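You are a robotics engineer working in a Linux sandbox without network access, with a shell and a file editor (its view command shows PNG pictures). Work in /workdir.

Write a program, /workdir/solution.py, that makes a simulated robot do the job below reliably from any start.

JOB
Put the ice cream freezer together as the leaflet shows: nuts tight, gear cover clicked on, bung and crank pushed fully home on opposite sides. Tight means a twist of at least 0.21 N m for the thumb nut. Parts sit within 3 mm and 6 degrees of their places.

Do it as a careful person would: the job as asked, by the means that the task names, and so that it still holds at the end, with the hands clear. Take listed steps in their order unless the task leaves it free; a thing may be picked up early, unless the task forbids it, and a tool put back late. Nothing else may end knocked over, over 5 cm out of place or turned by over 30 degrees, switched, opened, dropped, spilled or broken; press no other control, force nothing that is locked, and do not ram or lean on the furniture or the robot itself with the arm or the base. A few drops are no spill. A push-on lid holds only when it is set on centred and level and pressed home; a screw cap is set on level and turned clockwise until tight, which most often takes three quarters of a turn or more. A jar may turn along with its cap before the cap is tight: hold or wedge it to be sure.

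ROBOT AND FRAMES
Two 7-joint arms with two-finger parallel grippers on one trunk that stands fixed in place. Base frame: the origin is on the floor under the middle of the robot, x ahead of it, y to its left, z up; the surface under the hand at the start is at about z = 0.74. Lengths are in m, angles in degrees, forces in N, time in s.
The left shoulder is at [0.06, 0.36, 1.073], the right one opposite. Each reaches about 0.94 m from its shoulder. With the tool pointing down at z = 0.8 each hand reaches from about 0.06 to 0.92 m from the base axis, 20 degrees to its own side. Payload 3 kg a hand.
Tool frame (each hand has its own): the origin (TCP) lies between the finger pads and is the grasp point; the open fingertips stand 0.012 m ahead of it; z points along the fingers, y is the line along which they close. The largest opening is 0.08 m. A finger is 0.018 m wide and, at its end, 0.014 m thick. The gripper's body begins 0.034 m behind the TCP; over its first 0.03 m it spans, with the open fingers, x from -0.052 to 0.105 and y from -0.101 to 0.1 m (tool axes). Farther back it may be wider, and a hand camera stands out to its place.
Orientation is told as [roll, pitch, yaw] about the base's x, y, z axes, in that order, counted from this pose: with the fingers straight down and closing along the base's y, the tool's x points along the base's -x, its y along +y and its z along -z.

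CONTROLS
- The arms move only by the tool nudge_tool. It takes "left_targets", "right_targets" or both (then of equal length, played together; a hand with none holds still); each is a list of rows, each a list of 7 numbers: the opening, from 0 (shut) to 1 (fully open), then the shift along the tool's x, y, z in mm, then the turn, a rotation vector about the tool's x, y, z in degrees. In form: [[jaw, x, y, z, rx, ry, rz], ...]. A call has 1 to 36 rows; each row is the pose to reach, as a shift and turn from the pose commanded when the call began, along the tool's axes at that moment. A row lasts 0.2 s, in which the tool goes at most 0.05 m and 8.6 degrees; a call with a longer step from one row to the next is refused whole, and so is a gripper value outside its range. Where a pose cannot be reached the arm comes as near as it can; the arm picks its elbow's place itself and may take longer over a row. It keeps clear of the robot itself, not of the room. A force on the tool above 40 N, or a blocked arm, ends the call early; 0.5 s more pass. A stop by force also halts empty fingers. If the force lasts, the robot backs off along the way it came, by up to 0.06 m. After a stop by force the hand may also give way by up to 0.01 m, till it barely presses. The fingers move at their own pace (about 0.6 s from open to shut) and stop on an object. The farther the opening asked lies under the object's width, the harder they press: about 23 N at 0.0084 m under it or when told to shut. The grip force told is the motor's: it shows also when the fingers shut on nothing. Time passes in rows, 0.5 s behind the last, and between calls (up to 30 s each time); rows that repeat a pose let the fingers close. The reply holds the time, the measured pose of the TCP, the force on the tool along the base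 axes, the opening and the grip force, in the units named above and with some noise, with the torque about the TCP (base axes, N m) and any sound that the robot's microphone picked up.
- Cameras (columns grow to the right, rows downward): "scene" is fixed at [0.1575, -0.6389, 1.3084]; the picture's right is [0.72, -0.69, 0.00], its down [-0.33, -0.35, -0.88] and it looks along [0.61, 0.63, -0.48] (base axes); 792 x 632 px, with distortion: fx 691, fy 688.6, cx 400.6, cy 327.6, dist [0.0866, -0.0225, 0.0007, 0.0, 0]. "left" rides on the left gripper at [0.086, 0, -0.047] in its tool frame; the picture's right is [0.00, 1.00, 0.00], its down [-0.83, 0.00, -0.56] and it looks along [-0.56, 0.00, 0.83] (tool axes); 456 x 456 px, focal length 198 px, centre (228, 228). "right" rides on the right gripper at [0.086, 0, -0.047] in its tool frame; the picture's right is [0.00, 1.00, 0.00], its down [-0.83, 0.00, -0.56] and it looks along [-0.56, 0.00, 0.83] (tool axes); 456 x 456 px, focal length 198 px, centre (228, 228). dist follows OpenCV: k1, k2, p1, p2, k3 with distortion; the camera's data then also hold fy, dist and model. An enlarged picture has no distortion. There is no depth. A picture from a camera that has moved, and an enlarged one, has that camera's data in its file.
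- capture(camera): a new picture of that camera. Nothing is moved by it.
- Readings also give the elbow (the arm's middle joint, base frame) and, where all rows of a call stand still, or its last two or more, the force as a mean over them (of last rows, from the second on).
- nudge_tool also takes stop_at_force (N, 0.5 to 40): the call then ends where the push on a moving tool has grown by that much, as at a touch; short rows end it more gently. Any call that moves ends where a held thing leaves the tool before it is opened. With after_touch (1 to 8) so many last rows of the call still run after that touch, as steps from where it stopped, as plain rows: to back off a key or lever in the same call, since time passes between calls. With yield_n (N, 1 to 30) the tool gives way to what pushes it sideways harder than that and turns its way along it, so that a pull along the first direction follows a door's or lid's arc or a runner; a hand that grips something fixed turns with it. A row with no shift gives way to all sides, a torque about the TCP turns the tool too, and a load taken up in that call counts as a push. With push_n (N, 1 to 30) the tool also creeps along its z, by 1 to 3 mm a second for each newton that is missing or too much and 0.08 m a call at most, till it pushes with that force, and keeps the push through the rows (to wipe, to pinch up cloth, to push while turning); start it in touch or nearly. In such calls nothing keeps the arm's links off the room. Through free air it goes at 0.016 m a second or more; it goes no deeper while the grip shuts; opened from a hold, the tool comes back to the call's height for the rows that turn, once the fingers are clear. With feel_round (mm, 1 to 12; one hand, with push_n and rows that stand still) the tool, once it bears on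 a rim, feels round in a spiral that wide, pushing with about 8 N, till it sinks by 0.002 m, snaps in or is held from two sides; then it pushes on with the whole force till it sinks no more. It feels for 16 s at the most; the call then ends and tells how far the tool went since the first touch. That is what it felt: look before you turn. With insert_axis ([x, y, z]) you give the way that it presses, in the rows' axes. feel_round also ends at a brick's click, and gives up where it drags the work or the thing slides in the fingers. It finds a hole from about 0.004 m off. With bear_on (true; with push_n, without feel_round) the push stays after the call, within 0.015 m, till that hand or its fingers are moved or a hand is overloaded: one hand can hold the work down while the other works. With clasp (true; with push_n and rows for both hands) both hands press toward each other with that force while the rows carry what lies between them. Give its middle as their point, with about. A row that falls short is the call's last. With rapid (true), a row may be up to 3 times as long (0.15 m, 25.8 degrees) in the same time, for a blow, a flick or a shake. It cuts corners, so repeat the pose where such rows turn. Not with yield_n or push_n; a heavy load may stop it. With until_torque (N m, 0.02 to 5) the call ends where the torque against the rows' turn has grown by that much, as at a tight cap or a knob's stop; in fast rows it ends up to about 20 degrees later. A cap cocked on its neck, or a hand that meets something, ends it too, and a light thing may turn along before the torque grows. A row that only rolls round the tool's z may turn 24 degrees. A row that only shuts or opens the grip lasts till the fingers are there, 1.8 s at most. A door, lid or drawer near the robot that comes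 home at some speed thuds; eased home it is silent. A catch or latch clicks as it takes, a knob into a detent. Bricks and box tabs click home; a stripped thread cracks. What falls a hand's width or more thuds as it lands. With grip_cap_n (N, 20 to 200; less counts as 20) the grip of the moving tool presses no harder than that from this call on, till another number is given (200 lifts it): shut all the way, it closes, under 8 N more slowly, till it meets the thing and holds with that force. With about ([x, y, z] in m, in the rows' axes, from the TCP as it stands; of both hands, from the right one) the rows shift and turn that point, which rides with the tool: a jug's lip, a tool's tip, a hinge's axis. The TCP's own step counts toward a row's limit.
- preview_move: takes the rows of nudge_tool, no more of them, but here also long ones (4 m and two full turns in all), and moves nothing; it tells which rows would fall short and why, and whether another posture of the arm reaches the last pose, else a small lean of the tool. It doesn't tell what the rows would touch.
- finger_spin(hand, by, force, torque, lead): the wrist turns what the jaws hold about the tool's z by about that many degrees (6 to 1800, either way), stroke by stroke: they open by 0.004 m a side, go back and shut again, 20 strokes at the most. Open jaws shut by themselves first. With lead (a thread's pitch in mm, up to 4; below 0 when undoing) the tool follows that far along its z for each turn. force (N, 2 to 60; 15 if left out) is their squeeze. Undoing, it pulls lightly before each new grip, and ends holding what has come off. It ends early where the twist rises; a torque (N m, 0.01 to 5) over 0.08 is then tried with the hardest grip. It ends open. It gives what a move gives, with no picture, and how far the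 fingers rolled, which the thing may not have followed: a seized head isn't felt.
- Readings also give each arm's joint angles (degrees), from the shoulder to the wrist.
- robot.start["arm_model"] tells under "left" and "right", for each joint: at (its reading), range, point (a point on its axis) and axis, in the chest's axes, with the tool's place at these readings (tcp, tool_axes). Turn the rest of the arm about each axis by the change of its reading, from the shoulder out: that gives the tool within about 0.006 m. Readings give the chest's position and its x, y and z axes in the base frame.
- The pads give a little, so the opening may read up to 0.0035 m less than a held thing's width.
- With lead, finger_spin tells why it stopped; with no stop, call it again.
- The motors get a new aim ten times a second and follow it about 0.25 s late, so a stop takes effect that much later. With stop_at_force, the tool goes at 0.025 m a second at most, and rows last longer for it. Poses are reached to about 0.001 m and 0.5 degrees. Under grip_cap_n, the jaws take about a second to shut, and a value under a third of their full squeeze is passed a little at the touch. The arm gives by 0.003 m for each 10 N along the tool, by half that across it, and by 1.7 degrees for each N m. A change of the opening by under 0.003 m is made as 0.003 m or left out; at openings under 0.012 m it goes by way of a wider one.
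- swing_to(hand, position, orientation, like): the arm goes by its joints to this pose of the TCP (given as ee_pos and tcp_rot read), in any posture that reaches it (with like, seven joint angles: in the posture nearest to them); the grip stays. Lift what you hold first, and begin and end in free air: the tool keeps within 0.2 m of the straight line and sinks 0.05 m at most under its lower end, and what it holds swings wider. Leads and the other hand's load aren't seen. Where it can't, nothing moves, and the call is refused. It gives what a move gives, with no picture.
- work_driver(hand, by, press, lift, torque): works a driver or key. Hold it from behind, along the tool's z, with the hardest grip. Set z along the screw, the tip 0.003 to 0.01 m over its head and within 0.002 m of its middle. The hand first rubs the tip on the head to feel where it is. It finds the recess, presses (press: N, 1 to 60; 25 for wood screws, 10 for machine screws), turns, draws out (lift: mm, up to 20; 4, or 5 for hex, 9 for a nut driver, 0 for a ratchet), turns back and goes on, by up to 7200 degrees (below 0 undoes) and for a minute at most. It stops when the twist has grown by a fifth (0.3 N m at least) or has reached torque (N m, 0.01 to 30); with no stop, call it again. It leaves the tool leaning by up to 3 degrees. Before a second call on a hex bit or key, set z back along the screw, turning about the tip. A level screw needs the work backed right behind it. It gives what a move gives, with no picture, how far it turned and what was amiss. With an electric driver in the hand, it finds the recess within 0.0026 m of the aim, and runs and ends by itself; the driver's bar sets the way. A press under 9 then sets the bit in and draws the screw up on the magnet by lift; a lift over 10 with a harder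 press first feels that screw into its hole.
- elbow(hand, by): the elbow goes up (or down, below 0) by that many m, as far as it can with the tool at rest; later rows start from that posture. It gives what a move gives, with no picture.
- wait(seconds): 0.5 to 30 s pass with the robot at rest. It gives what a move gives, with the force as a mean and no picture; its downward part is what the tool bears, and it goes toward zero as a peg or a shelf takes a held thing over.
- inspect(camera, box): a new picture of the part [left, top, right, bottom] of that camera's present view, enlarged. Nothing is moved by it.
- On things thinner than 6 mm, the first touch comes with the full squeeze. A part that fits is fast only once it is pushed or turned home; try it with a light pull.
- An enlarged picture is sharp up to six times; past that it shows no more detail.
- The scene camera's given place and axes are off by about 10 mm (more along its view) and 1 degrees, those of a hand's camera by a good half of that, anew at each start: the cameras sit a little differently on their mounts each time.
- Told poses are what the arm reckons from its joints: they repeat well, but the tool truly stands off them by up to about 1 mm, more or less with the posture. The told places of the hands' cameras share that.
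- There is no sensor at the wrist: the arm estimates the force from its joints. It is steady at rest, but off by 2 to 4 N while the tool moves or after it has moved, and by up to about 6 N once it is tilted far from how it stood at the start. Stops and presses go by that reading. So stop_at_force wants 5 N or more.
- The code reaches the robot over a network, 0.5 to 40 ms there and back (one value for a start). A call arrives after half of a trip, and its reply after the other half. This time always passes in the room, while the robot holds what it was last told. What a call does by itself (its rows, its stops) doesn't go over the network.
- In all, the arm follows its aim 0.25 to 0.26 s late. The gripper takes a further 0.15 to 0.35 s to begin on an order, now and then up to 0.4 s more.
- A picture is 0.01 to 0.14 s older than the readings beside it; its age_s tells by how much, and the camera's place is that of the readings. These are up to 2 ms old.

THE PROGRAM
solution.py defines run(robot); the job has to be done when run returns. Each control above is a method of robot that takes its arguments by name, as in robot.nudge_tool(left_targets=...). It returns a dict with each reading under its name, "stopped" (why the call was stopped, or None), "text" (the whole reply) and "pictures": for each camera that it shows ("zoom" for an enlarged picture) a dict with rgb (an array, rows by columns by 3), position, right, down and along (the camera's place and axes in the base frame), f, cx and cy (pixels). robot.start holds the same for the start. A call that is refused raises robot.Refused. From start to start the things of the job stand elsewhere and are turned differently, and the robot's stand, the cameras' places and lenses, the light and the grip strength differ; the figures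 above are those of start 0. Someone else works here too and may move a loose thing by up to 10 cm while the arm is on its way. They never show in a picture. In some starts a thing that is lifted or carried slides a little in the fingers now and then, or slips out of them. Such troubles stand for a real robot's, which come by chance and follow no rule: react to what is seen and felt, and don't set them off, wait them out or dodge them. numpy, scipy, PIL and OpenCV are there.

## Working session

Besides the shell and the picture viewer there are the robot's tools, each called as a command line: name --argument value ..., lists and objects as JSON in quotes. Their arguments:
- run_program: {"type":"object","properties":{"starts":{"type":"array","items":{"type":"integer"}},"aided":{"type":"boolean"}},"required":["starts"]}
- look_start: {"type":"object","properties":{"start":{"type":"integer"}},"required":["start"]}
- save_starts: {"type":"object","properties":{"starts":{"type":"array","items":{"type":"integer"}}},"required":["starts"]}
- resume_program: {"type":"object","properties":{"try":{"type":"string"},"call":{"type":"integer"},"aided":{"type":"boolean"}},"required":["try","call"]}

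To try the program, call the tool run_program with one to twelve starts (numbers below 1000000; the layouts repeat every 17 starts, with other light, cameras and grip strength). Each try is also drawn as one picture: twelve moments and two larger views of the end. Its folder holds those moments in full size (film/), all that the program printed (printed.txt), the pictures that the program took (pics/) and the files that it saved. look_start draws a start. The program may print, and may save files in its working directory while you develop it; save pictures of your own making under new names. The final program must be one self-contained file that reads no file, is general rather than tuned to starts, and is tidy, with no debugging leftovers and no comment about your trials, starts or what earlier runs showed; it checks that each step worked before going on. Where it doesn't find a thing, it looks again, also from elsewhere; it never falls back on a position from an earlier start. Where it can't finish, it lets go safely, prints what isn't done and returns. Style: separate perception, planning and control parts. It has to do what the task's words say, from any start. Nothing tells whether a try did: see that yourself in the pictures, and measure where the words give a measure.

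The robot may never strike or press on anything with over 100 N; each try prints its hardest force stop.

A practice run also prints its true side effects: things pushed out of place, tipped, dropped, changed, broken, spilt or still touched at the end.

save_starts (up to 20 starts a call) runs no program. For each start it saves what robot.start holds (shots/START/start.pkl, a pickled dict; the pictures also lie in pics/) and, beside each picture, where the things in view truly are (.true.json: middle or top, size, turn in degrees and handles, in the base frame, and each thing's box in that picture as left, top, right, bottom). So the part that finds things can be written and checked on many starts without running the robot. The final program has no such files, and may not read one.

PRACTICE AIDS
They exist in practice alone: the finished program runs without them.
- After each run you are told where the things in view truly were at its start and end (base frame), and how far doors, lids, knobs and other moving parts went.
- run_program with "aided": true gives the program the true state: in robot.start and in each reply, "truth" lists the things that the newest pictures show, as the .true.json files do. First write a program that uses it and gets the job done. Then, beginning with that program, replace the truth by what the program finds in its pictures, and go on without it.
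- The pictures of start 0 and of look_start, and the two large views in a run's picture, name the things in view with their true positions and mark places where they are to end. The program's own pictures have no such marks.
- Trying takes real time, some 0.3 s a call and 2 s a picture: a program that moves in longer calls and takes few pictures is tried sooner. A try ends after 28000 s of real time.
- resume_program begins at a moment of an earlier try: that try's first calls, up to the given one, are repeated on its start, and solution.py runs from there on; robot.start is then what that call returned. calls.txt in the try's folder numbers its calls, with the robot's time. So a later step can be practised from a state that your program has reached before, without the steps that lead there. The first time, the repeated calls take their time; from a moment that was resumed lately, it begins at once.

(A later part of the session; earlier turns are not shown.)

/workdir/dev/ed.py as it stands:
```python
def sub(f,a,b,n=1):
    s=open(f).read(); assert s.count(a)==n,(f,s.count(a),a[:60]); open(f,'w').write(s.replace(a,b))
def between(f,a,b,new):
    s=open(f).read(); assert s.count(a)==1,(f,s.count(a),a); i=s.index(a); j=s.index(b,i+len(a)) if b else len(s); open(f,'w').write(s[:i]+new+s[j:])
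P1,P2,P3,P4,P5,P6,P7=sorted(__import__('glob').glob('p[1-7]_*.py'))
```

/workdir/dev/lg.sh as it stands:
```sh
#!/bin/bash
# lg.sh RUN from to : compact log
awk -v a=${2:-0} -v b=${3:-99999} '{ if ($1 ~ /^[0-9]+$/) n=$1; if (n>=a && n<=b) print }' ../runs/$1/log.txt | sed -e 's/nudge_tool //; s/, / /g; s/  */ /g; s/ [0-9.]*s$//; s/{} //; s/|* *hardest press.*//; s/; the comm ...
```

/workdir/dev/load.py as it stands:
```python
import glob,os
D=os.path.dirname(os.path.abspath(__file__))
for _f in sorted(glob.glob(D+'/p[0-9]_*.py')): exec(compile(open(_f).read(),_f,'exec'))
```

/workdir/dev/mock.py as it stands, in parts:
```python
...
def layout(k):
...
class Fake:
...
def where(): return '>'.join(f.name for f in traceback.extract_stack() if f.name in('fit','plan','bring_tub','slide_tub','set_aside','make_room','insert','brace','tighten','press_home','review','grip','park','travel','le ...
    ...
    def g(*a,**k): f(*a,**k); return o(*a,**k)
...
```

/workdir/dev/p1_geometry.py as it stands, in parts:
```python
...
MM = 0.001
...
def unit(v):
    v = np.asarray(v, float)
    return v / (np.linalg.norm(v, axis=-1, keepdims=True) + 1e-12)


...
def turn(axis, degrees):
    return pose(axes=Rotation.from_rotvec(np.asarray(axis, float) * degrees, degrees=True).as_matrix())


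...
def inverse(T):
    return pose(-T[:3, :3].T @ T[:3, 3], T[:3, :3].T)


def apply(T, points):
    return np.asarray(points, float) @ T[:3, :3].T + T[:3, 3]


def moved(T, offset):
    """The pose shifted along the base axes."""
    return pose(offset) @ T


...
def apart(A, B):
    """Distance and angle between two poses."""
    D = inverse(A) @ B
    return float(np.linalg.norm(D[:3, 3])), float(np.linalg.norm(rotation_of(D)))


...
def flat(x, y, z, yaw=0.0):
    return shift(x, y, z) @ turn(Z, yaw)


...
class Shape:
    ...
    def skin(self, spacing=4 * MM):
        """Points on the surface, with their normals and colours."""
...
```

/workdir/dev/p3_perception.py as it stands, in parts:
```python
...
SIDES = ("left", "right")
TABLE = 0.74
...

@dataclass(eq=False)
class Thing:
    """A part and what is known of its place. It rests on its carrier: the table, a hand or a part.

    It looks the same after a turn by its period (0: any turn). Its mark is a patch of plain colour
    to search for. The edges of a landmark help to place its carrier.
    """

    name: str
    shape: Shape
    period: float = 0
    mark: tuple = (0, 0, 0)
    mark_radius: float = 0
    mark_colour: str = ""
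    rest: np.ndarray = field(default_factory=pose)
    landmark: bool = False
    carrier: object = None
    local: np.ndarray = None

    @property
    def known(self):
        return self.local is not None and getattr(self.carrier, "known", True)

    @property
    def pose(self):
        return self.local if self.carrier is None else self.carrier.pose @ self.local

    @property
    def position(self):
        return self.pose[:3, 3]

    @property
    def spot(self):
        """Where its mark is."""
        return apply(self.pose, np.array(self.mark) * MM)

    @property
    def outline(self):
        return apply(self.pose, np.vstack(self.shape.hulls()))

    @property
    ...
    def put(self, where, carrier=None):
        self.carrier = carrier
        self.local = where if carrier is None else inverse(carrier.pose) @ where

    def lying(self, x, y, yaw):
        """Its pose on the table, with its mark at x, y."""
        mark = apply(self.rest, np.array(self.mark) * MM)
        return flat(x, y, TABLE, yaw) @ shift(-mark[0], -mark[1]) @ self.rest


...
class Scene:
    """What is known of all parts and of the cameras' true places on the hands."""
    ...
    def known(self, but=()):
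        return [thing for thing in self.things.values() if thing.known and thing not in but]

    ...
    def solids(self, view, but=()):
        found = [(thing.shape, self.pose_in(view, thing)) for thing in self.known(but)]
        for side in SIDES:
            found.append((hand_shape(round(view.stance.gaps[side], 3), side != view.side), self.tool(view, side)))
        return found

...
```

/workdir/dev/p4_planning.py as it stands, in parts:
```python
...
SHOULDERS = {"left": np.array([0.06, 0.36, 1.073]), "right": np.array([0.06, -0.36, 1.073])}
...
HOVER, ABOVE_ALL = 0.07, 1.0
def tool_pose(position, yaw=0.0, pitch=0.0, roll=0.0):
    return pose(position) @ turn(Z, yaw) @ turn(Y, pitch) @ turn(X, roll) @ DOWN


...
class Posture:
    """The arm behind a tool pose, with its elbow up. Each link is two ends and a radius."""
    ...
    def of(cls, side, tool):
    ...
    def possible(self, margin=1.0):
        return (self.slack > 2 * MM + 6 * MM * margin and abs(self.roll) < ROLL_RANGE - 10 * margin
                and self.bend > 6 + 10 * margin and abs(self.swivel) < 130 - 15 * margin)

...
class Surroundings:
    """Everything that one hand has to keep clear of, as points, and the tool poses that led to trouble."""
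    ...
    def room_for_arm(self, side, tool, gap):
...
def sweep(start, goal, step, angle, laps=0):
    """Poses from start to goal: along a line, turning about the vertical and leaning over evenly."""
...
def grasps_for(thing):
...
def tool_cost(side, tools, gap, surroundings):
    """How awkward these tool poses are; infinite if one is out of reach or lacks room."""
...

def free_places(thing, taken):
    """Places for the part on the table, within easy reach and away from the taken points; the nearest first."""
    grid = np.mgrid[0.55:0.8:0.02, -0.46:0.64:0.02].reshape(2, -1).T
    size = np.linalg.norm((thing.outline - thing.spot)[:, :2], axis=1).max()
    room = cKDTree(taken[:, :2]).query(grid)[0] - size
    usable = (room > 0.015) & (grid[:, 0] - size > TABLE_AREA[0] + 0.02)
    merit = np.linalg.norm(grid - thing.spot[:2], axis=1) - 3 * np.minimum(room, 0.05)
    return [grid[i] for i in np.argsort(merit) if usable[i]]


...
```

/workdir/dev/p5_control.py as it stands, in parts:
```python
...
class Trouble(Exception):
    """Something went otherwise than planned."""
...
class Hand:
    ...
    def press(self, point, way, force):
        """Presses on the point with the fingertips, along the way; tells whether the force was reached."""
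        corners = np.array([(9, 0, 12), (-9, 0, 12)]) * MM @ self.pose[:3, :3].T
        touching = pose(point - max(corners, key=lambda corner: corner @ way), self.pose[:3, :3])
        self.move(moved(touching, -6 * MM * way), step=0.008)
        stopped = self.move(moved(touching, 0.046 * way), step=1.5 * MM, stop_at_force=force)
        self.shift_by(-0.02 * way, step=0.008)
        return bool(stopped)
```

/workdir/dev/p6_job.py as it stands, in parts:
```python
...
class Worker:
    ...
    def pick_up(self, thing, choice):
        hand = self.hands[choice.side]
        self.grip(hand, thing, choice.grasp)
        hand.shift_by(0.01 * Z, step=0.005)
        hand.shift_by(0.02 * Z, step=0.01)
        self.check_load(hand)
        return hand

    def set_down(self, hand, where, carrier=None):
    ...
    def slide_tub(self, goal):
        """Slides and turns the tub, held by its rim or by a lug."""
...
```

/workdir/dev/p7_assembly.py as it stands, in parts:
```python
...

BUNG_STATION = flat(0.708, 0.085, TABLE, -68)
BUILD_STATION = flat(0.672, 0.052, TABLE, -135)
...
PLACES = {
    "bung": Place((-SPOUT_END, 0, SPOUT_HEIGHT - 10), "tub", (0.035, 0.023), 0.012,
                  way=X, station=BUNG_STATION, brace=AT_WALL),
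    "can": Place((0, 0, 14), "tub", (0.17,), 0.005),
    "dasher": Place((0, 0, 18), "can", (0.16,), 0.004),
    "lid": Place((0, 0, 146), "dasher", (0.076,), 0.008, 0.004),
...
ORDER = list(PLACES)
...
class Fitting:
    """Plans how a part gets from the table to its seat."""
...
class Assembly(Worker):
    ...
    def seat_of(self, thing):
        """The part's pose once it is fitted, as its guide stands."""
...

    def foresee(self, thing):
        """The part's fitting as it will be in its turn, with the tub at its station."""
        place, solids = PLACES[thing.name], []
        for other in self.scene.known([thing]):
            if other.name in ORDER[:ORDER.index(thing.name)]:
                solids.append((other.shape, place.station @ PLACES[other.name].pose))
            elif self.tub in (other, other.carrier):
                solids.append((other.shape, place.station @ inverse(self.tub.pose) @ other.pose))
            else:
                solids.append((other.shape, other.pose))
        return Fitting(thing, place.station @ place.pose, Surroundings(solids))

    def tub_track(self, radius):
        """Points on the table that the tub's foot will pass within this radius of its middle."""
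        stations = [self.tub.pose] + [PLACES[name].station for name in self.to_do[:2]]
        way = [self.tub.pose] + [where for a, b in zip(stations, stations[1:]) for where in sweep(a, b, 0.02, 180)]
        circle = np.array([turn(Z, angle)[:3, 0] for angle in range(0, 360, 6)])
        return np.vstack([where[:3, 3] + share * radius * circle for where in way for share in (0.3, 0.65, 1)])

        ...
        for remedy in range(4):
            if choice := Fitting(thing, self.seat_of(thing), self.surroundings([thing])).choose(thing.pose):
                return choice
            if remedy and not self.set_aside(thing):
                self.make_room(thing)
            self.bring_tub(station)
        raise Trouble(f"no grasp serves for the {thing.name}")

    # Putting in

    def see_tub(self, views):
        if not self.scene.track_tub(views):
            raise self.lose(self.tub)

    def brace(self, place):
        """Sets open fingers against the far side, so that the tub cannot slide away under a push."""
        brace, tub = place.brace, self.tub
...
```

```bash
cd /workdir/dev; export OMP_NUM_THREADS=1; cat > t10.py <<'E'
import mock,sys; from mock import *
sc=Scene(); tub=sc['tub']; b=sc['bung']; P=PLACES['bung']
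tall=[]
for k in range(17):
    L=layout(k); tall+=[(sc[n].shape,L[n]) for n in('can','dasher')]
T=Surroundings(tall); T.FAR=.08
for yaw in(-50,-58,-68,-78):
  print('yaw',yaw)
  for y in(.085,.07,.055,.04):
    row=[]
    for x in(.67,.69,.71,.73):
        st=flat(x,y,TABLE,yaw); tub.put(st); S=Surroundings([(t.shape,t.pose) for t in sc.known()])
        F=Fitting(b,st@P.pose,S); g=F.planner.grasps[0]; tools=[moved(F.goals[0]@g.tool,s*F.approach) for s in(0,1)]
        press=tool_pose(apply(st@P.pose,np.array([-.018-.024,0,.01])),yaw+180,38)
        c=tool_cost('left',tools+[press],.032,S); p=[Posture.of('left',t) for t in tools+[press]]
        br=min(tool_cost('right',[st@moved(t@turn(Z,f),.006*X)],.06,S) for t in P.brace.tools for f in(0,180))
        row.append('%.2f b%2.0f s%4.0f br%.1f r%2.0f'%(c,min(a.bend for a in p),max((a.swivel for a in p),key=abs),br,min(T.room_for_arm('left',t,.032) for t in tools+[press])/MM))
    print(y,' | '.join(row))
E
python3 t10.py; grep -n "brace\|OTHER" ../runs/031_start37/log.txt | head -5 | cut -c1-250; ./lg.sh 031_start37 76 116 170 | grep -v "^#"
```

```text
yaw -50
0.085 1.82 b19 s 105 br0.8 r74 | 1.81 b20 s 101 br1.1 r57 | 1.79 b20 s  98 br2.1 r40 | 1.77 b20 s  94 brinf r24
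0.07 1.92 b18 s 106 br0.8 r80 | 1.91 b19 s 102 br0.9 r65 | 1.89 b19 s  98 br1.6 r48 | 1.86 b19 s  95 brinf r33
0.055 2.03 b17 s 107 br0.8 r80 | 2.01 b18 s 103 br0.8 r73 | 1.99 b18 s  99 br1.3 r58 | 1.95 b18 s  95 brinf r43
0.04 2.14 b17 s 107 br0.8 r80 | 2.12 b17 s 103 br0.8 r80 | 2.09 b17 s  99 br1.0 r67 | 2.05 b17 s  95 br1.9 r52
yaw -58
0.085 1.36 b25 s  93 br0.8 r54 | 1.34 b25 s  90 br0.8 r36 | 1.32 b26 s  87 br1.5 r19 | 1.29 b26 s  85 brinf r 2
0.07 1.42 b24 s  94 br0.8 r61 | 1.40 b24 s  91 br0.8 r44 | 1.37 b25 s  88 br1.1 r27 | 1.34 b25 s  85 br2.2 r10
0.055 1.49 b23 s  95 br0.8 r69 | 1.46 b24 s  92 br0.8 r52 | 1.43 b24 s  89 br0.9 r35 | 1.40 b24 s  86 br1.7 r18
0.04 1.56 b22 s  96 br0.8 r77 | 1.53 b23 s  92 br0.8 r60 | 1.50 b23 s  89 br0.8 r43 | 1.46 b24 s  86 br1.3 r26
yaw -68
0.085 1.07 b32 s  80 br0.8 r27 | 1.06 b33 s  77 br0.8 r 9 | 1.05 b34 s  75 br0.8 r 0 | 1.05 b34 s  73 br1.4 r 0
0.07 1.08 b31 s  80 br0.8 r33 | 1.07 b32 s  78 br0.8 r14 | 1.06 b33 s  76 br0.8 r 0 | 1.05 b33 s  73 br1.1 r 0
0.055 1.11 b31 s  81 br0.8 r39 | 1.09 b31 s  79 br0.8 r20 | 1.08 b32 s  76 br0.8 r 1 | 1.06 b33 s  74 br0.9 r 0
0.04 1.13 b30 s  82 br0.8 r44 | 1.11 b30 s  79 br0.8 r26 | 1.09 b31 s  77 br0.8 r 8 | 1.08 b32 s  75 br0.8 r 0
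yaw -78
0.085 1.04 b40 s  68 br0.8 r 0 | 1.04 b41 s  66 br0.8 r 0 | 1.04 b42 s  64 br0.8 r 0 | 1.04 b43 s  63 br0.8 r 0
0.07 1.04 b39 s  69 br0.8 r 0 | 1.04 b40 s  67 br0.8 r 0 | 1.04 b41 s  65 br0.8 r 0 | 1.04 b42 s  63 br0.8 r 0
0.055 1.04 b38 s  70 br0.8 r 4 | 1.04 b39 s  68 br0.8 r 0 | 1.04 b40 s  66 br0.8 r 0 | 1.04 b41 s  64 br0.8 r 0
0.04 1.04 b37 s  71 br0.8 r12 | 1.04 b38 s  68 br0.8 r 0 | 1.04 b39 s  66 br0.8 r 0 | 1.04 b40 s  64 br0.8 r 0
119:109 nudge_tool left 35 [0.0, 41.4, 0.6, 31.5, 0.0, 0.0, 0.0] {'stop_at_force': 32} -> [0.6685, 0.1982, 0.8491] [-0.5, 37.5, 112.4] F [-1.7, 1.7, -0.8] gap 0.0 21 t 170.4 stopped in row 35 (left hand): FORCE; the commanded pose now lies on the row
120:110 nudge_tool left 3 [0.0, -15.9, -0.3, -12.2, 0.0, 0.0, 0.0] {} -> [0.6613, 0.2177, 0.8489] [-0.5, 37.5, 112.4] F [-0.1, 0.9, -1.8] gap 0.0 21 t 171.5   ('OTHER', [0.7523, -0.0224, 0.8979], [0.7, -6.2, 0.9]) 1.9s
506:425 nudge_tool right 2 [0.5, -0.2, -1.2, 35.6, -0.1, -0.1, 0.6] {} -> [0.6286, -0.2329, 0.7895] [-0.2, 0.1, 66.4] F [-0.3, -1.4, 1.2] gap 0.042 0 t 684.5   ('OTHER', [0.7046, 0.0855, 0.9352], [2.1, 5.9, -1.1]) 4.3s
507:426 nudge_tool right 2 [0.5, 0.8, -0.4, 26.5, -0.2, -0.1, 0.1] {'stop_at_force': 10} -> [0.6295, -0.2349, 0.7634] [0.3, -0.1, 65.9] F [-1.8, -1.6, -0.7] gap 0.042 0 t 686.0   ('OTHER', [0.7047, 0.0855, 0.9352], [2.3, 5.3, -1.7]) 6.8s
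509:428 nudge_tool right 2 [0.0, 0.0, 0.0, 0.0, 0.0, 0.0, 0.0] {} -> [0.6285, -0.234, 0.7552] [-0.2, 0.1, 66.4] F [-2.9, -1.9, 0.7] gap 0.023 27 t 688.2   ('OTHER', [0.7047, 0.0854, 0.9352], [2.1, 5.5, -1.5]) 7.0s
76 left 2 [0.5 0.1 -0.1 -15.0 0.0 0.0 0.0] -> [0.6306 0.1187 0.9049] [-0.2 0.5 -112.9] F [0.8 2.4 -1.7] gap 0.0444 0 t 121.2
77 left 5 [0.5 0.7 -0.3 -85.0 0.0 0.0 0.0] -> [0.6302 0.1188 0.9897] [-0.3 0.5 -112.9] F [-0.3 1.8 -1.2] gap 0.0444 0 t 122.7
79 left 16 [0.5 270.5 -342.6 -126.2 4.0 3.4 -87.8] -> [0.4198 0.5002 1.119] [0.0 4.7 -25.1] F [0.0 2.4 -1.8] gap 0.0444 0 t 126.7
80 right 21 [0.8 -516.3 305.8 132.4 4.0 -3.5 -86.8] -> [0.746 -0.0085 0.9446] [0.1 0.2 112.2] F [-0.3 -1.5 -1.3] gap 0.0601 0 t 131.4
82 right 3 [0.8 0.1 -0.1 47.6 0.3 -0.1 0.2] {'stop_at_force': 10} -> [0.7458 -0.0081 0.8965] [-0.4 0.0 112.1] F [-0.9 -1.1 -0.1] gap 0.0601 0 t 133.9
83 right 5 [0.8 -8.3 -0.1 -0.4 -0.2 0.1 0.1] {'stop_at_force': 6} -> [0.7431 -0.0018 0.8977] [0.0 0.1 112.1] F [1.4 -4.9 -1.0] gap 0.0601 0 t 135.5
84 left 17 [0.5 -270.7 -184.5 270.9 47.4 20.3 -115.1] -> [0.566 0.2285 0.8261] [0.1 40.2 98.3] F [-0.8 2.4 -1.3] gap 0.0405 0 t 139.5
86 left 2 [0.5 -21.6 0.8 27.0 -0.5 -0.2 0.7] -> [0.5653 0.2272 0.7924] [-0.1 39.9 97.2] F [-0.4 2.0 -0.7] gap 0.0405 0 t 140.5
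87 left 2 [0.5 -18.1 0.0 21.2 -0.0 0.1 -0.1] {'stop_at_force': 10} -> [0.5653 0.2275 0.7641] [0.0 39.9 97.2] F [-0.6 2.4 -1.1] gap 0.0405 0 t 142.1
88 left 1 [0.5 -4.9 0.0 5.8 0.1 0.1 -0.1] {'stop_at_force': 10} -> [0.5651 0.2274 0.7564] [-0.1 39.9 97.2] F [-1.1 1.8 -1.0] gap 0.0405 0 t 142.9
89 left 2 [0.0 0.0 0.0 0.0 0.0 0.0 0.0] -> [0.565 0.2274 0.7564] [-0.1 39.9 97.7] F [-0.5 1.5 -0.9] gap 0.02 27 t 144.4
90 left 3 [0.0 6.4 -0.0 -7.7 0.0 0.0 0.0] -> [0.5652 0.2274 0.7666] [-0.1 39.9 97.7] F [-0.7 1.1 -0.4] gap 0.02 27 t 145.5
91 left 3 [0.0 12.8 -0.0 -15.3 0.0 0.0 0.0] -> [0.565 0.2283 0.7868] [-0.1 39.9 97.7] F [0.0 0.4 -1.0] gap 0.02 27 t 146.6
93 left 5 [0.0 47.6 -83.5 -46.1 9.3 1.8 -10.3] -> [0.6485 0.232 0.8529] [-0.3 42.0 111.0] F [-0.7 0.9 -1.4] gap 0.02 28 t 148.2
94 left 1 [0.0 -0.5 -0.4 -0.4 0.4 -0.2 -0.2] -> [0.6486 0.2329 0.8523] [-0.6 41.5 111.3] F [0.0 0.3 -1.0] gap 0.02 27 t 149.0
97 left 1 [0.0 -1.1 0.4 0.9 -0.2 -0.0 0.2] -> [0.6488 0.2332 0.8511] [-0.5 41.6 111.4] F [-0.2 0.6 -1.1] gap 0.02 27 t 150.1
98 left 3 [0.0 8.9 0.6 8.1 -0.2 -0.1 0.3] -> [0.6526 0.2216 0.851] [-0.5 41.6 110.9] F [-0.4 1.3 -1.2] gap 0.02 27 t 151.2
101 left 1 [0.0 -0.6 0.3 0.5 0.1 0.3 -0.2] -> [0.6526 0.2211 0.8502] [-0.5 41.6 110.9] F [-0.2 1.8 -1.4] gap 0.02 27 t 152.2
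102 left 17 [0.0 19.0 -0.2 16.8 0.1 0.3 -0.2] {'stop_at_force': 14} -> [0.6599 0.205 0.8505] [-0.8 41.6 111.7] F [1.1 4.0 -0.5] gap 0.02 27 t 156.4 stopped in row 17 (lef
103 left 2 [0.4 0.0 0.0 0.0 0.0 0.0 0.0] -> [0.6591 0.2044 0.8505] [-0.2 41.8 111.6] F [-0.8 2.3 -0.3] gap 0.034 0 t 157.7
104 left 2 [0.4 -11.2 0.0 -10.0 0.0 0.0 0.0] -> [0.6532 0.2186 0.85] [-0.2 41.8 111.6] F [-1.2 1.9 -0.4] gap 0.034 0 t 158.6
105 left 2 [0.4 -18.6 0.1 -16.7 0.0 0.0 0.0] -> [0.6443 0.2415 0.8505] [-0.2 41.8 111.6] F [-0.7 1.2 -1.0] gap 0.034 0 t 159.5
106 left 1 [0.2 4.7 -0.9 11.5 -0.0 -3.8 -0.2] -> [0.6485 0.2315 0.8452] [-0.3 38.2 111.5] F [-1.8 1.2 -1.0] gap 0.014 0 t 160.7
107 left 2 [0.0 0.0 0.0 0.0 0.0 0.0 0.0] -> [0.6485 0.2314 0.8452] [-0.3 38.2 111.5] F [-1.7 1.2 -1.0] gap 0.0 22 t 162.0
108 left 1 [0.0 5.3 -0.8 -0.6 0.0 0.0 0.0] -> [0.6514 0.2285 0.8482] [-0.3 38.2 111.5] F [-1.5 1.5 -1.2] gap 0.0 21 t 162.8
109 left 35 [0.0 41.4 0.6 31.5 0.0 0.0 0.0] {'stop_at_force': 32} -> [0.6685 0.1982 0.8491] [-0.5 37.5 112.4] F [-1.7 1.7 -0.8] gap 0.0 21 t 170.4 stopped in row 35 (left
110 left 3 [0.0 -15.9 -0.3 -12.2 0.0 0.0 0.0] -> [0.6613 0.2177 0.8489] [-0.5 37.5 112.4] F [-0.1 0.9 -1.8] gap 0.0 21 t 171.5 ('OTHER' [0.7523 -0.0224 0.8979] [0.7 -6.2 
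111 left 2 [0.5 0.0 0.0 0.0 0.0 0.0 0.0] -> [0.6613 0.2176 0.8489] [-0.5 37.5 112.4] F [-0.1 0.9 -1.8] gap 0.04 0 t 172.8
112 right 1 [0.8 8.0 -0.0 0.1 0.0 0.0 0.0] -> [0.7543 -0.0274 0.8987] [-0.1 0.5 111.7] F [-0.8 -0.2 0.8] gap 0.0601 0 t 173.6
113 right 4 [0.8 0.6 -0.1 -70.0 0.0 0.0 0.0] -> [0.7542 -0.0275 0.9687] [0.0 0.5 111.7] F [0.7 -3.2 -0.3] gap 0.0601 0 t 174.9
114 right 21 [0.8 316.8 485.2 -148.5 -4.2 3.6 86.6] -> [0.4201 -0.5001 1.1194] [0.0 4.6 25.0] F [-1.0 -1.4 -0.6] gap 0.0601 0 t 179.8
115 left 13 [0.8 88.8 12.9 -58.0 -17.6 -34.6 50.6] -> [0.6622 0.1797 0.9492] [-0.2 -0.1 59.8] F [1.1 1.0 -1.0] gap 0.0601 0 t 183.0
```

```bash
cd /workdir/dev; python3 - <<'E'
from ed import *
sub(P7,"BUNG_STATION = flat(0.708, 0.085, TABLE, -68)","BUNG_STATION = flat(0.695, 0.072, TABLE, -62)")
sub(P5,"moved(touching, 0.046 * way)","moved(touching, 0.06 * way)")
between(P4,"@dataclass\nclass Choice","def free_places",'''@dataclass
class Choice:
    """A hand and a grasp that bring a part to a goal, and the tool poses on its last stretch."""

    side: str
    grasp: Grasp
    goal: np.ndarray
    cost: float
    tools: list

    def blocked_by(self, shape, where):
        surroundings = Surroundings([(shape, where)])
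        return min(surroundings.room_for_arm(self.side, tool, self.grasp.opening) for tool in self.tools) < 0.012


class GraspPlanner:
    """Chooses among a part's grasps in given surroundings."""

    def __init__(self, grasps, surroundings, sides=SIDES):
        self.grasps, self.surroundings, self.sides, self.costs = grasps, surroundings, sides, {}

    def cost(self, side, tool, gap, approach):
        key = side, *np.round(np.r_[tool[:3].ravel(), gap, approach], 3)
        if key not in self.costs:
            self.costs[key] = tool_cost(side, stretch(tool, approach), gap, self.surroundings)
        return self.costs[key]

    def choose(self, start, goals, approach=0.04 * Z):
        """The best way to bring the part from the start (None: anywhere) to one of the goals; None if there is none."""
        best, least = None, np.inf
        for side, grasp in itertools.product(self.sides, self.grasps if goals else []):
            tool = (goals[0] if start is None else start) @ grasp.tool
            base = grasp.cost + 3 * abs(tool[1, 3] - SHOULDERS[side][1])
            if base < least and start is not None:
                base += self.cost(side, tool, grasp.opening, HOVER * Z)
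            for goal in goals if base < least else []:
                end = goal @ grasp.tool
                total = base + apart(tool, end)[1] / 300
                if total < least and (total := total + self.cost(side, end, grasp.width + 0.012, approach)) < least:
                    best, least = Choice(side, grasp, goal, total, stretch(end, approach)), total
        return best

    def access(self, where):
        """The best way to take the part where it is."""
        return self.choose(where, [where], HOVER * Z)


def stretch(tool, approach):
    return [moved(tool, share * approach) for share in (0, 1, 0.5)]


''')
between(P7,"    def tub_track(self","    # Putting in",'''    def tub_track(self, radius, stations):
        """Points on the table that lie within this radius of the tub's way to these stations."""
        stations = [self.tub.pose] + stations
        way = [self.tub.pose] + [where for a, b in zip(stations, stations[1:]) for where in sweep(a, b, 0.02, 180)]
        circle = np.array([turn(Z, angle)[:3, 0] for angle in range(0, 360, 6)])
        return np.vstack([where[:3, 3] + share * radius * circle for where in way for share in (0.3, 0.65, 1)])

    def loose(self):
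        """The parts that still lie on the table."""
        return [self.scene[name] for name in self.to_do if self.scene[name].known and self.scene[name].carrier is None]

    def in_tubs_way(self, station):
        track = cKDTree(self.tub_track(0.09, [station])[:, :2])
        return [thing for thing in self.loose() if track.query(thing.outline[:, :2])[0].min() < 0.008]

    def set_aside(self, thing, other_choice=None):
        """Moves a part to a free place from which it can be fitted in its turn; tells whether that was possible."""
        fitting, planner = self.foresee(thing), GraspPlanner(grasps_for(thing), self.surroundings([thing]))
        if thing.name == "dasher" or not planner.access(thing.pose) or not fitting.choose(None):
            return False
        taken = [apply(other.pose, other.shape.skin(6 * MM)[0]) for other in self.scene.known([thing])]
        taken.append(self.tub_track(0.12, [PLACES[name].station for name in self.to_do[:2]]))
        options = []
        for place in free_places(thing, np.vstack(taken))[::3]:
            goals = [thing.lying(*place, thing.yaw + angle) for angle in range(0, 360, 30)]
            for group in ([goal] for goal in goals) if thing.period else [goals]:
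                if other_choice and other_choice.blocked_by(thing.shape, group[0]):
                    continue
                if (later := fitting.choose(group[0])) and (now := planner.choose(thing.pose, group)):
                    options.append((later.cost + now.cost + 8 * np.linalg.norm(place - thing.spot[:2]), now))
            if len(options) > (24 if thing.period else 8):
                break
        if options:
            choice = min(options, key=lambda option: option[0])[1]
            self.set_down(self.pick_up(thing, choice), choice.goal)
        return bool(options)

    def make_room(self, thing, choose):
        """Moves the neighbours without which a choice can be made; tells whether any was moved."""
        neighbours = sorted(set(self.loose()) - {thing}, key=lambda other: np.linalg.norm(other.spot - thing.spot))
        for group in [[other] for other in neighbours] + [neighbours]:
            if choice := choose(self.surroundings([thing, *group])):
                if any(self.set_aside(other, choice) for other in group if choice.blocked_by(other.shape, other.pose)):
                    return True
        return False

    def shove_tub(self, thing):
        """Slides the tub away from a part that lies too near it; tells whether that was possible."""
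        away = (self.tub.position - thing.spot) * (1, 1, 0)
        for distance, angle in itertools.product((0.05, 0.09, 0.13), (0, 35, -35, 70, -70)):
            goal = moved(self.tub.pose, distance * apply(turn(Z, angle), unit(away)))
            if 0.63 < goal[0, 3] < 0.8 and set(self.in_tubs_way(goal)) <= {thing}:
                planner = GraspPlanner(grasps_for(thing), Surroundings(self.solids([thing], goal)))
                if planner.access(thing.pose):
                    self.slide_tub(goal)
                    return True
        return False

    def bring_tub(self, station):
        """Clears the tub's way and its station, and slides it there."""
        for name in self.to_do[:2]:
            for thing in self.in_tubs_way(PLACES[name].station):
                self.set_aside(thing)
        for thing in self.loose():
            if not self.foresee(thing).choose(thing.pose):
                self.set_aside(thing)
        self.slide_tub(station)

    def plan(self, thing):
        """The hand and the grasp for fitting the part, after moving what has to be moved."""
        def fitting(around):
            return Fitting(thing, self.seat_of(thing), around)

        def access(around):
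            return GraspPlanner(grasps_for(thing), around).access(thing.pose)

        station = PLACES[thing.name].station
        for _ in range(5):
            distance, angle = apart(self.tub.pose, station)
            if distance > 0.03 or angle > 15:
                self.bring_tub(station)
            around = self.surroundings([thing])
            if choice := fitting(around).choose(thing.pose):
                return choice
            if not fitting(around).choose(None):
                helped = self.make_room(thing, lambda others: fitting(others).choose(None))
            elif not access(around):
                helped = self.make_room(thing, access) or self.shove_tub(thing)
            else:
                helped = self.set_aside(thing)
            if not helped:
                self.bring_tub(station)
        raise Trouble(f"no grasp serves for the {thing.name}")

''')
between(P7,"        place, solids = PLACES[thing.name], []","    def tub_track",'''        place, before = PLACES[thing.name], [self.scene[name] for name in ORDER[:ORDER.index(thing.name)]]
        fitted = [(other.shape, place.station @ PLACES[other.name].pose) for other in before]
        return Fitting(thing, place.station @ place.pose, Surroundings(fitted + self.solids([thing, *before], place.station)))

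''')
sub(P7,'''    def foresee(self, thing):''','''    def solids(self, but, station):
        """The parts, but these, as they would stand with the tub at that station."""
        there = station @ inverse(self.tub.pose)
        return [(other.shape, there @ other.pose if self.tub in (other, other.carrier) else other.pose)
                for other in self.scene.known(but)]

    def foresee(self, thing):''')
E
export OMP_NUM_THREADS=1; (python3 mock.py 0 1 2 3 4 5 6 7 > /tmp/o1 2>&1 &  python3 mock.py 8 9 10 11 12 13 14 15 16 > /tmp/o2 2>&1; wait); cat /tmp/o1 /tmp/o2 | sed 's/can\/l dasher\/l lid\/l frame\/r/…/' | cut -c1-250
```

```text
layout 0/0: ok calls 275 rows 1644 pics 101 33s
    first/l (down 630,-160) second/l (down 590,220) tub/l bung/l tub/l … first/r second/l gear/l cover/r crank/r
layout 1/0: ok calls 274 rows 1663 pics 101 44s
    first/l (down 590,-140) second/l (down 670,420) tub/l bung/l tub/l … first/r second/l gear/l cover/r crank/r
layout 2/0: ok calls 274 rows 1664 pics 101 41s
    first/l (down 610,-120) bung/l (down 592,436) tub/l bung/l tub/l … first/r second/l gear/l cover/r crank/r
layout 3/0: ok calls 299 rows 1776 pics 107 68s
    bung/l (down 570,216) first/l (down 630,-140) second/l (down 610,220) tub/l second/r (down 690,-160) bung/l tub/l … first/r second/r gear/l cover/r crank/r
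layout 4/0: ok calls 275 rows 1656 pics 101 32s
    first/l (down 610,-120) second/l (down 630,420) tub/l bung/l tub/l … first/r second/l gear/l cover/r crank/r
layout 5/0: ok calls 286 rows 1677 pics 104 34s
    bung/l (down 672,256) first/l (down 610,-120) second/l (down 610,220) tub/l bung/l tub/l … first/r second/l gear/l cover/r crank/r
layout 6/0: ok calls 287 rows 1709 pics 104 35s
    first/r (down 690,-180) second/l (down 610,220) tub/l lid/l (down 730,379) bung/l tub/l … first/r second/l gear/l cover/r crank/r
layout 7/0: ok calls 262 rows 1577 pics 98 28s
    first/l (down 610,-120) tub/l bung/l tub/l … first/r second/l gear/l cover/r crank/r
layout 8/0: ok calls 275 rows 1677 pics 101 43s
    first/r (down 670,-160) second/l (down 690,379) tub/l bung/l tub/l … first/r second/l gear/l cover/r crank/r
layout 9/0: ok calls 289 rows 1794 pics 104 57s
    first/l (down 610,220) can/l (down 750,440) second/r (down 570,200) tub/l bung/l tub/l … first/l second/l gear/l cover/r crank/r
layout 10/0: ok calls 288 rows 1701 pics 104 47s
    bung/l (down 569,256) first/l (down 570,-100) second/l (down 610,220) tub/l bung/l tub/l … first/r second/l gear/l cover/r crank/r
layout 11/0: ok calls 275 rows 1659 pics 101 48s
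    first/l (down 610,-160) tub/r bung/l tub/l … first/r second/l (down 730,300) second/l gear/l cover/r crank/r
layout 12/0: ok calls 287 rows 1684 pics 104 35s
    first/l (down 590,-100) second/l (down 590,220) bung/l (down 631,256) tub/l bung/l tub/l … first/r second/l gear/l cover/r crank/r
layout 13/0: ok calls 286 rows 1660 pics 104 46s
    second/l (down 590,220) first/l (down 570,-160) tub/l second/l (down 630,240) bung/l tub/l … first/r second/l gear/l cover/r crank/r
layout 14/0: ok calls 274 rows 1629 pics 101 34s
    first/l (down 630,-160) second/l (down 610,220) tub/l bung/l tub/l … first/r second/l gear/l cover/r crank/r
layout 15/0: ok calls 274 rows 1638 pics 101 33s
    first/l (down 610,-120) second/l (down 590,220) tub/l bung/l tub/l … first/r second/l gear/l cover/r crank/r
layout 16/0: ok calls 275 rows 1700 pics 101 30s
    first/l (down 610,220) second/l (down 650,399) tub/l bung/l tub/l … first/l second/l gear/l cover/r crank/r
```

```bash
cd /workdir/dev; ls; wc -l p*.py; cat x.py; cat build.py
```

```text
M0.pkl
base0.py
build.py
e1.py
e2.py
e3.py
e4.py
ed.py
g1.py
g2.py
g3.py
g4.py
g5.py
harness.py
lg.sh
load.py
m1.pkl
m1.py
m2.py
m3.py
m4.py
m5.py
m6.py
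m7.py
m8.py
meas.py
mock.py
mont.py
off.py
old
p1_geometry.py
p2_parts.py
p3_perception.py
p4_planning.py
p5_control.py
p6_job.py
p7_assembly.py
replay.py
shapes_par.py
t1.py
t10.py
t2.py
t3.py
t4.py
t5.py
t6.py
t7.py
t8.py
t9.py
vm.py
x.py
   240 p1_geometry.py
   219 p2_parts.py
   629 p3_perception.py
   329 p4_planning.py
   128 p5_control.py
   243 p6_job.py
   435 p7_assembly.py
  2223 total
def experiment(j):
    j.build()
import sys,glob,base64,pickle,os
os.chdir(os.path.dirname(os.path.abspath(__file__)))
src=''.join(open(f).read() for f in sorted(glob.glob('p[0-9]_*.py')))
if len(sys.argv)>1:
    st=''
    if len(sys.argv)>2:
        b=open(f'../runs/{sys.argv[2]}/ck_{sys.argv[3]}.pkl','rb').read(); d=pickle.loads(b); d['n']+=int(sys.argv[4]) if len(sys.argv)>4 else 0; b=pickle.dumps(d); st=base64.b64encode(b).decode(); print('resume',sys.argv[2],'call',pickle.loads(b)['n'])
    src+=open('harness.py').read()+f'\nSTATE={st!r}\n'+open(sys.argv[1]).read()
compile(src,'s','exec'); open('../solution.py','w').write(src)
```

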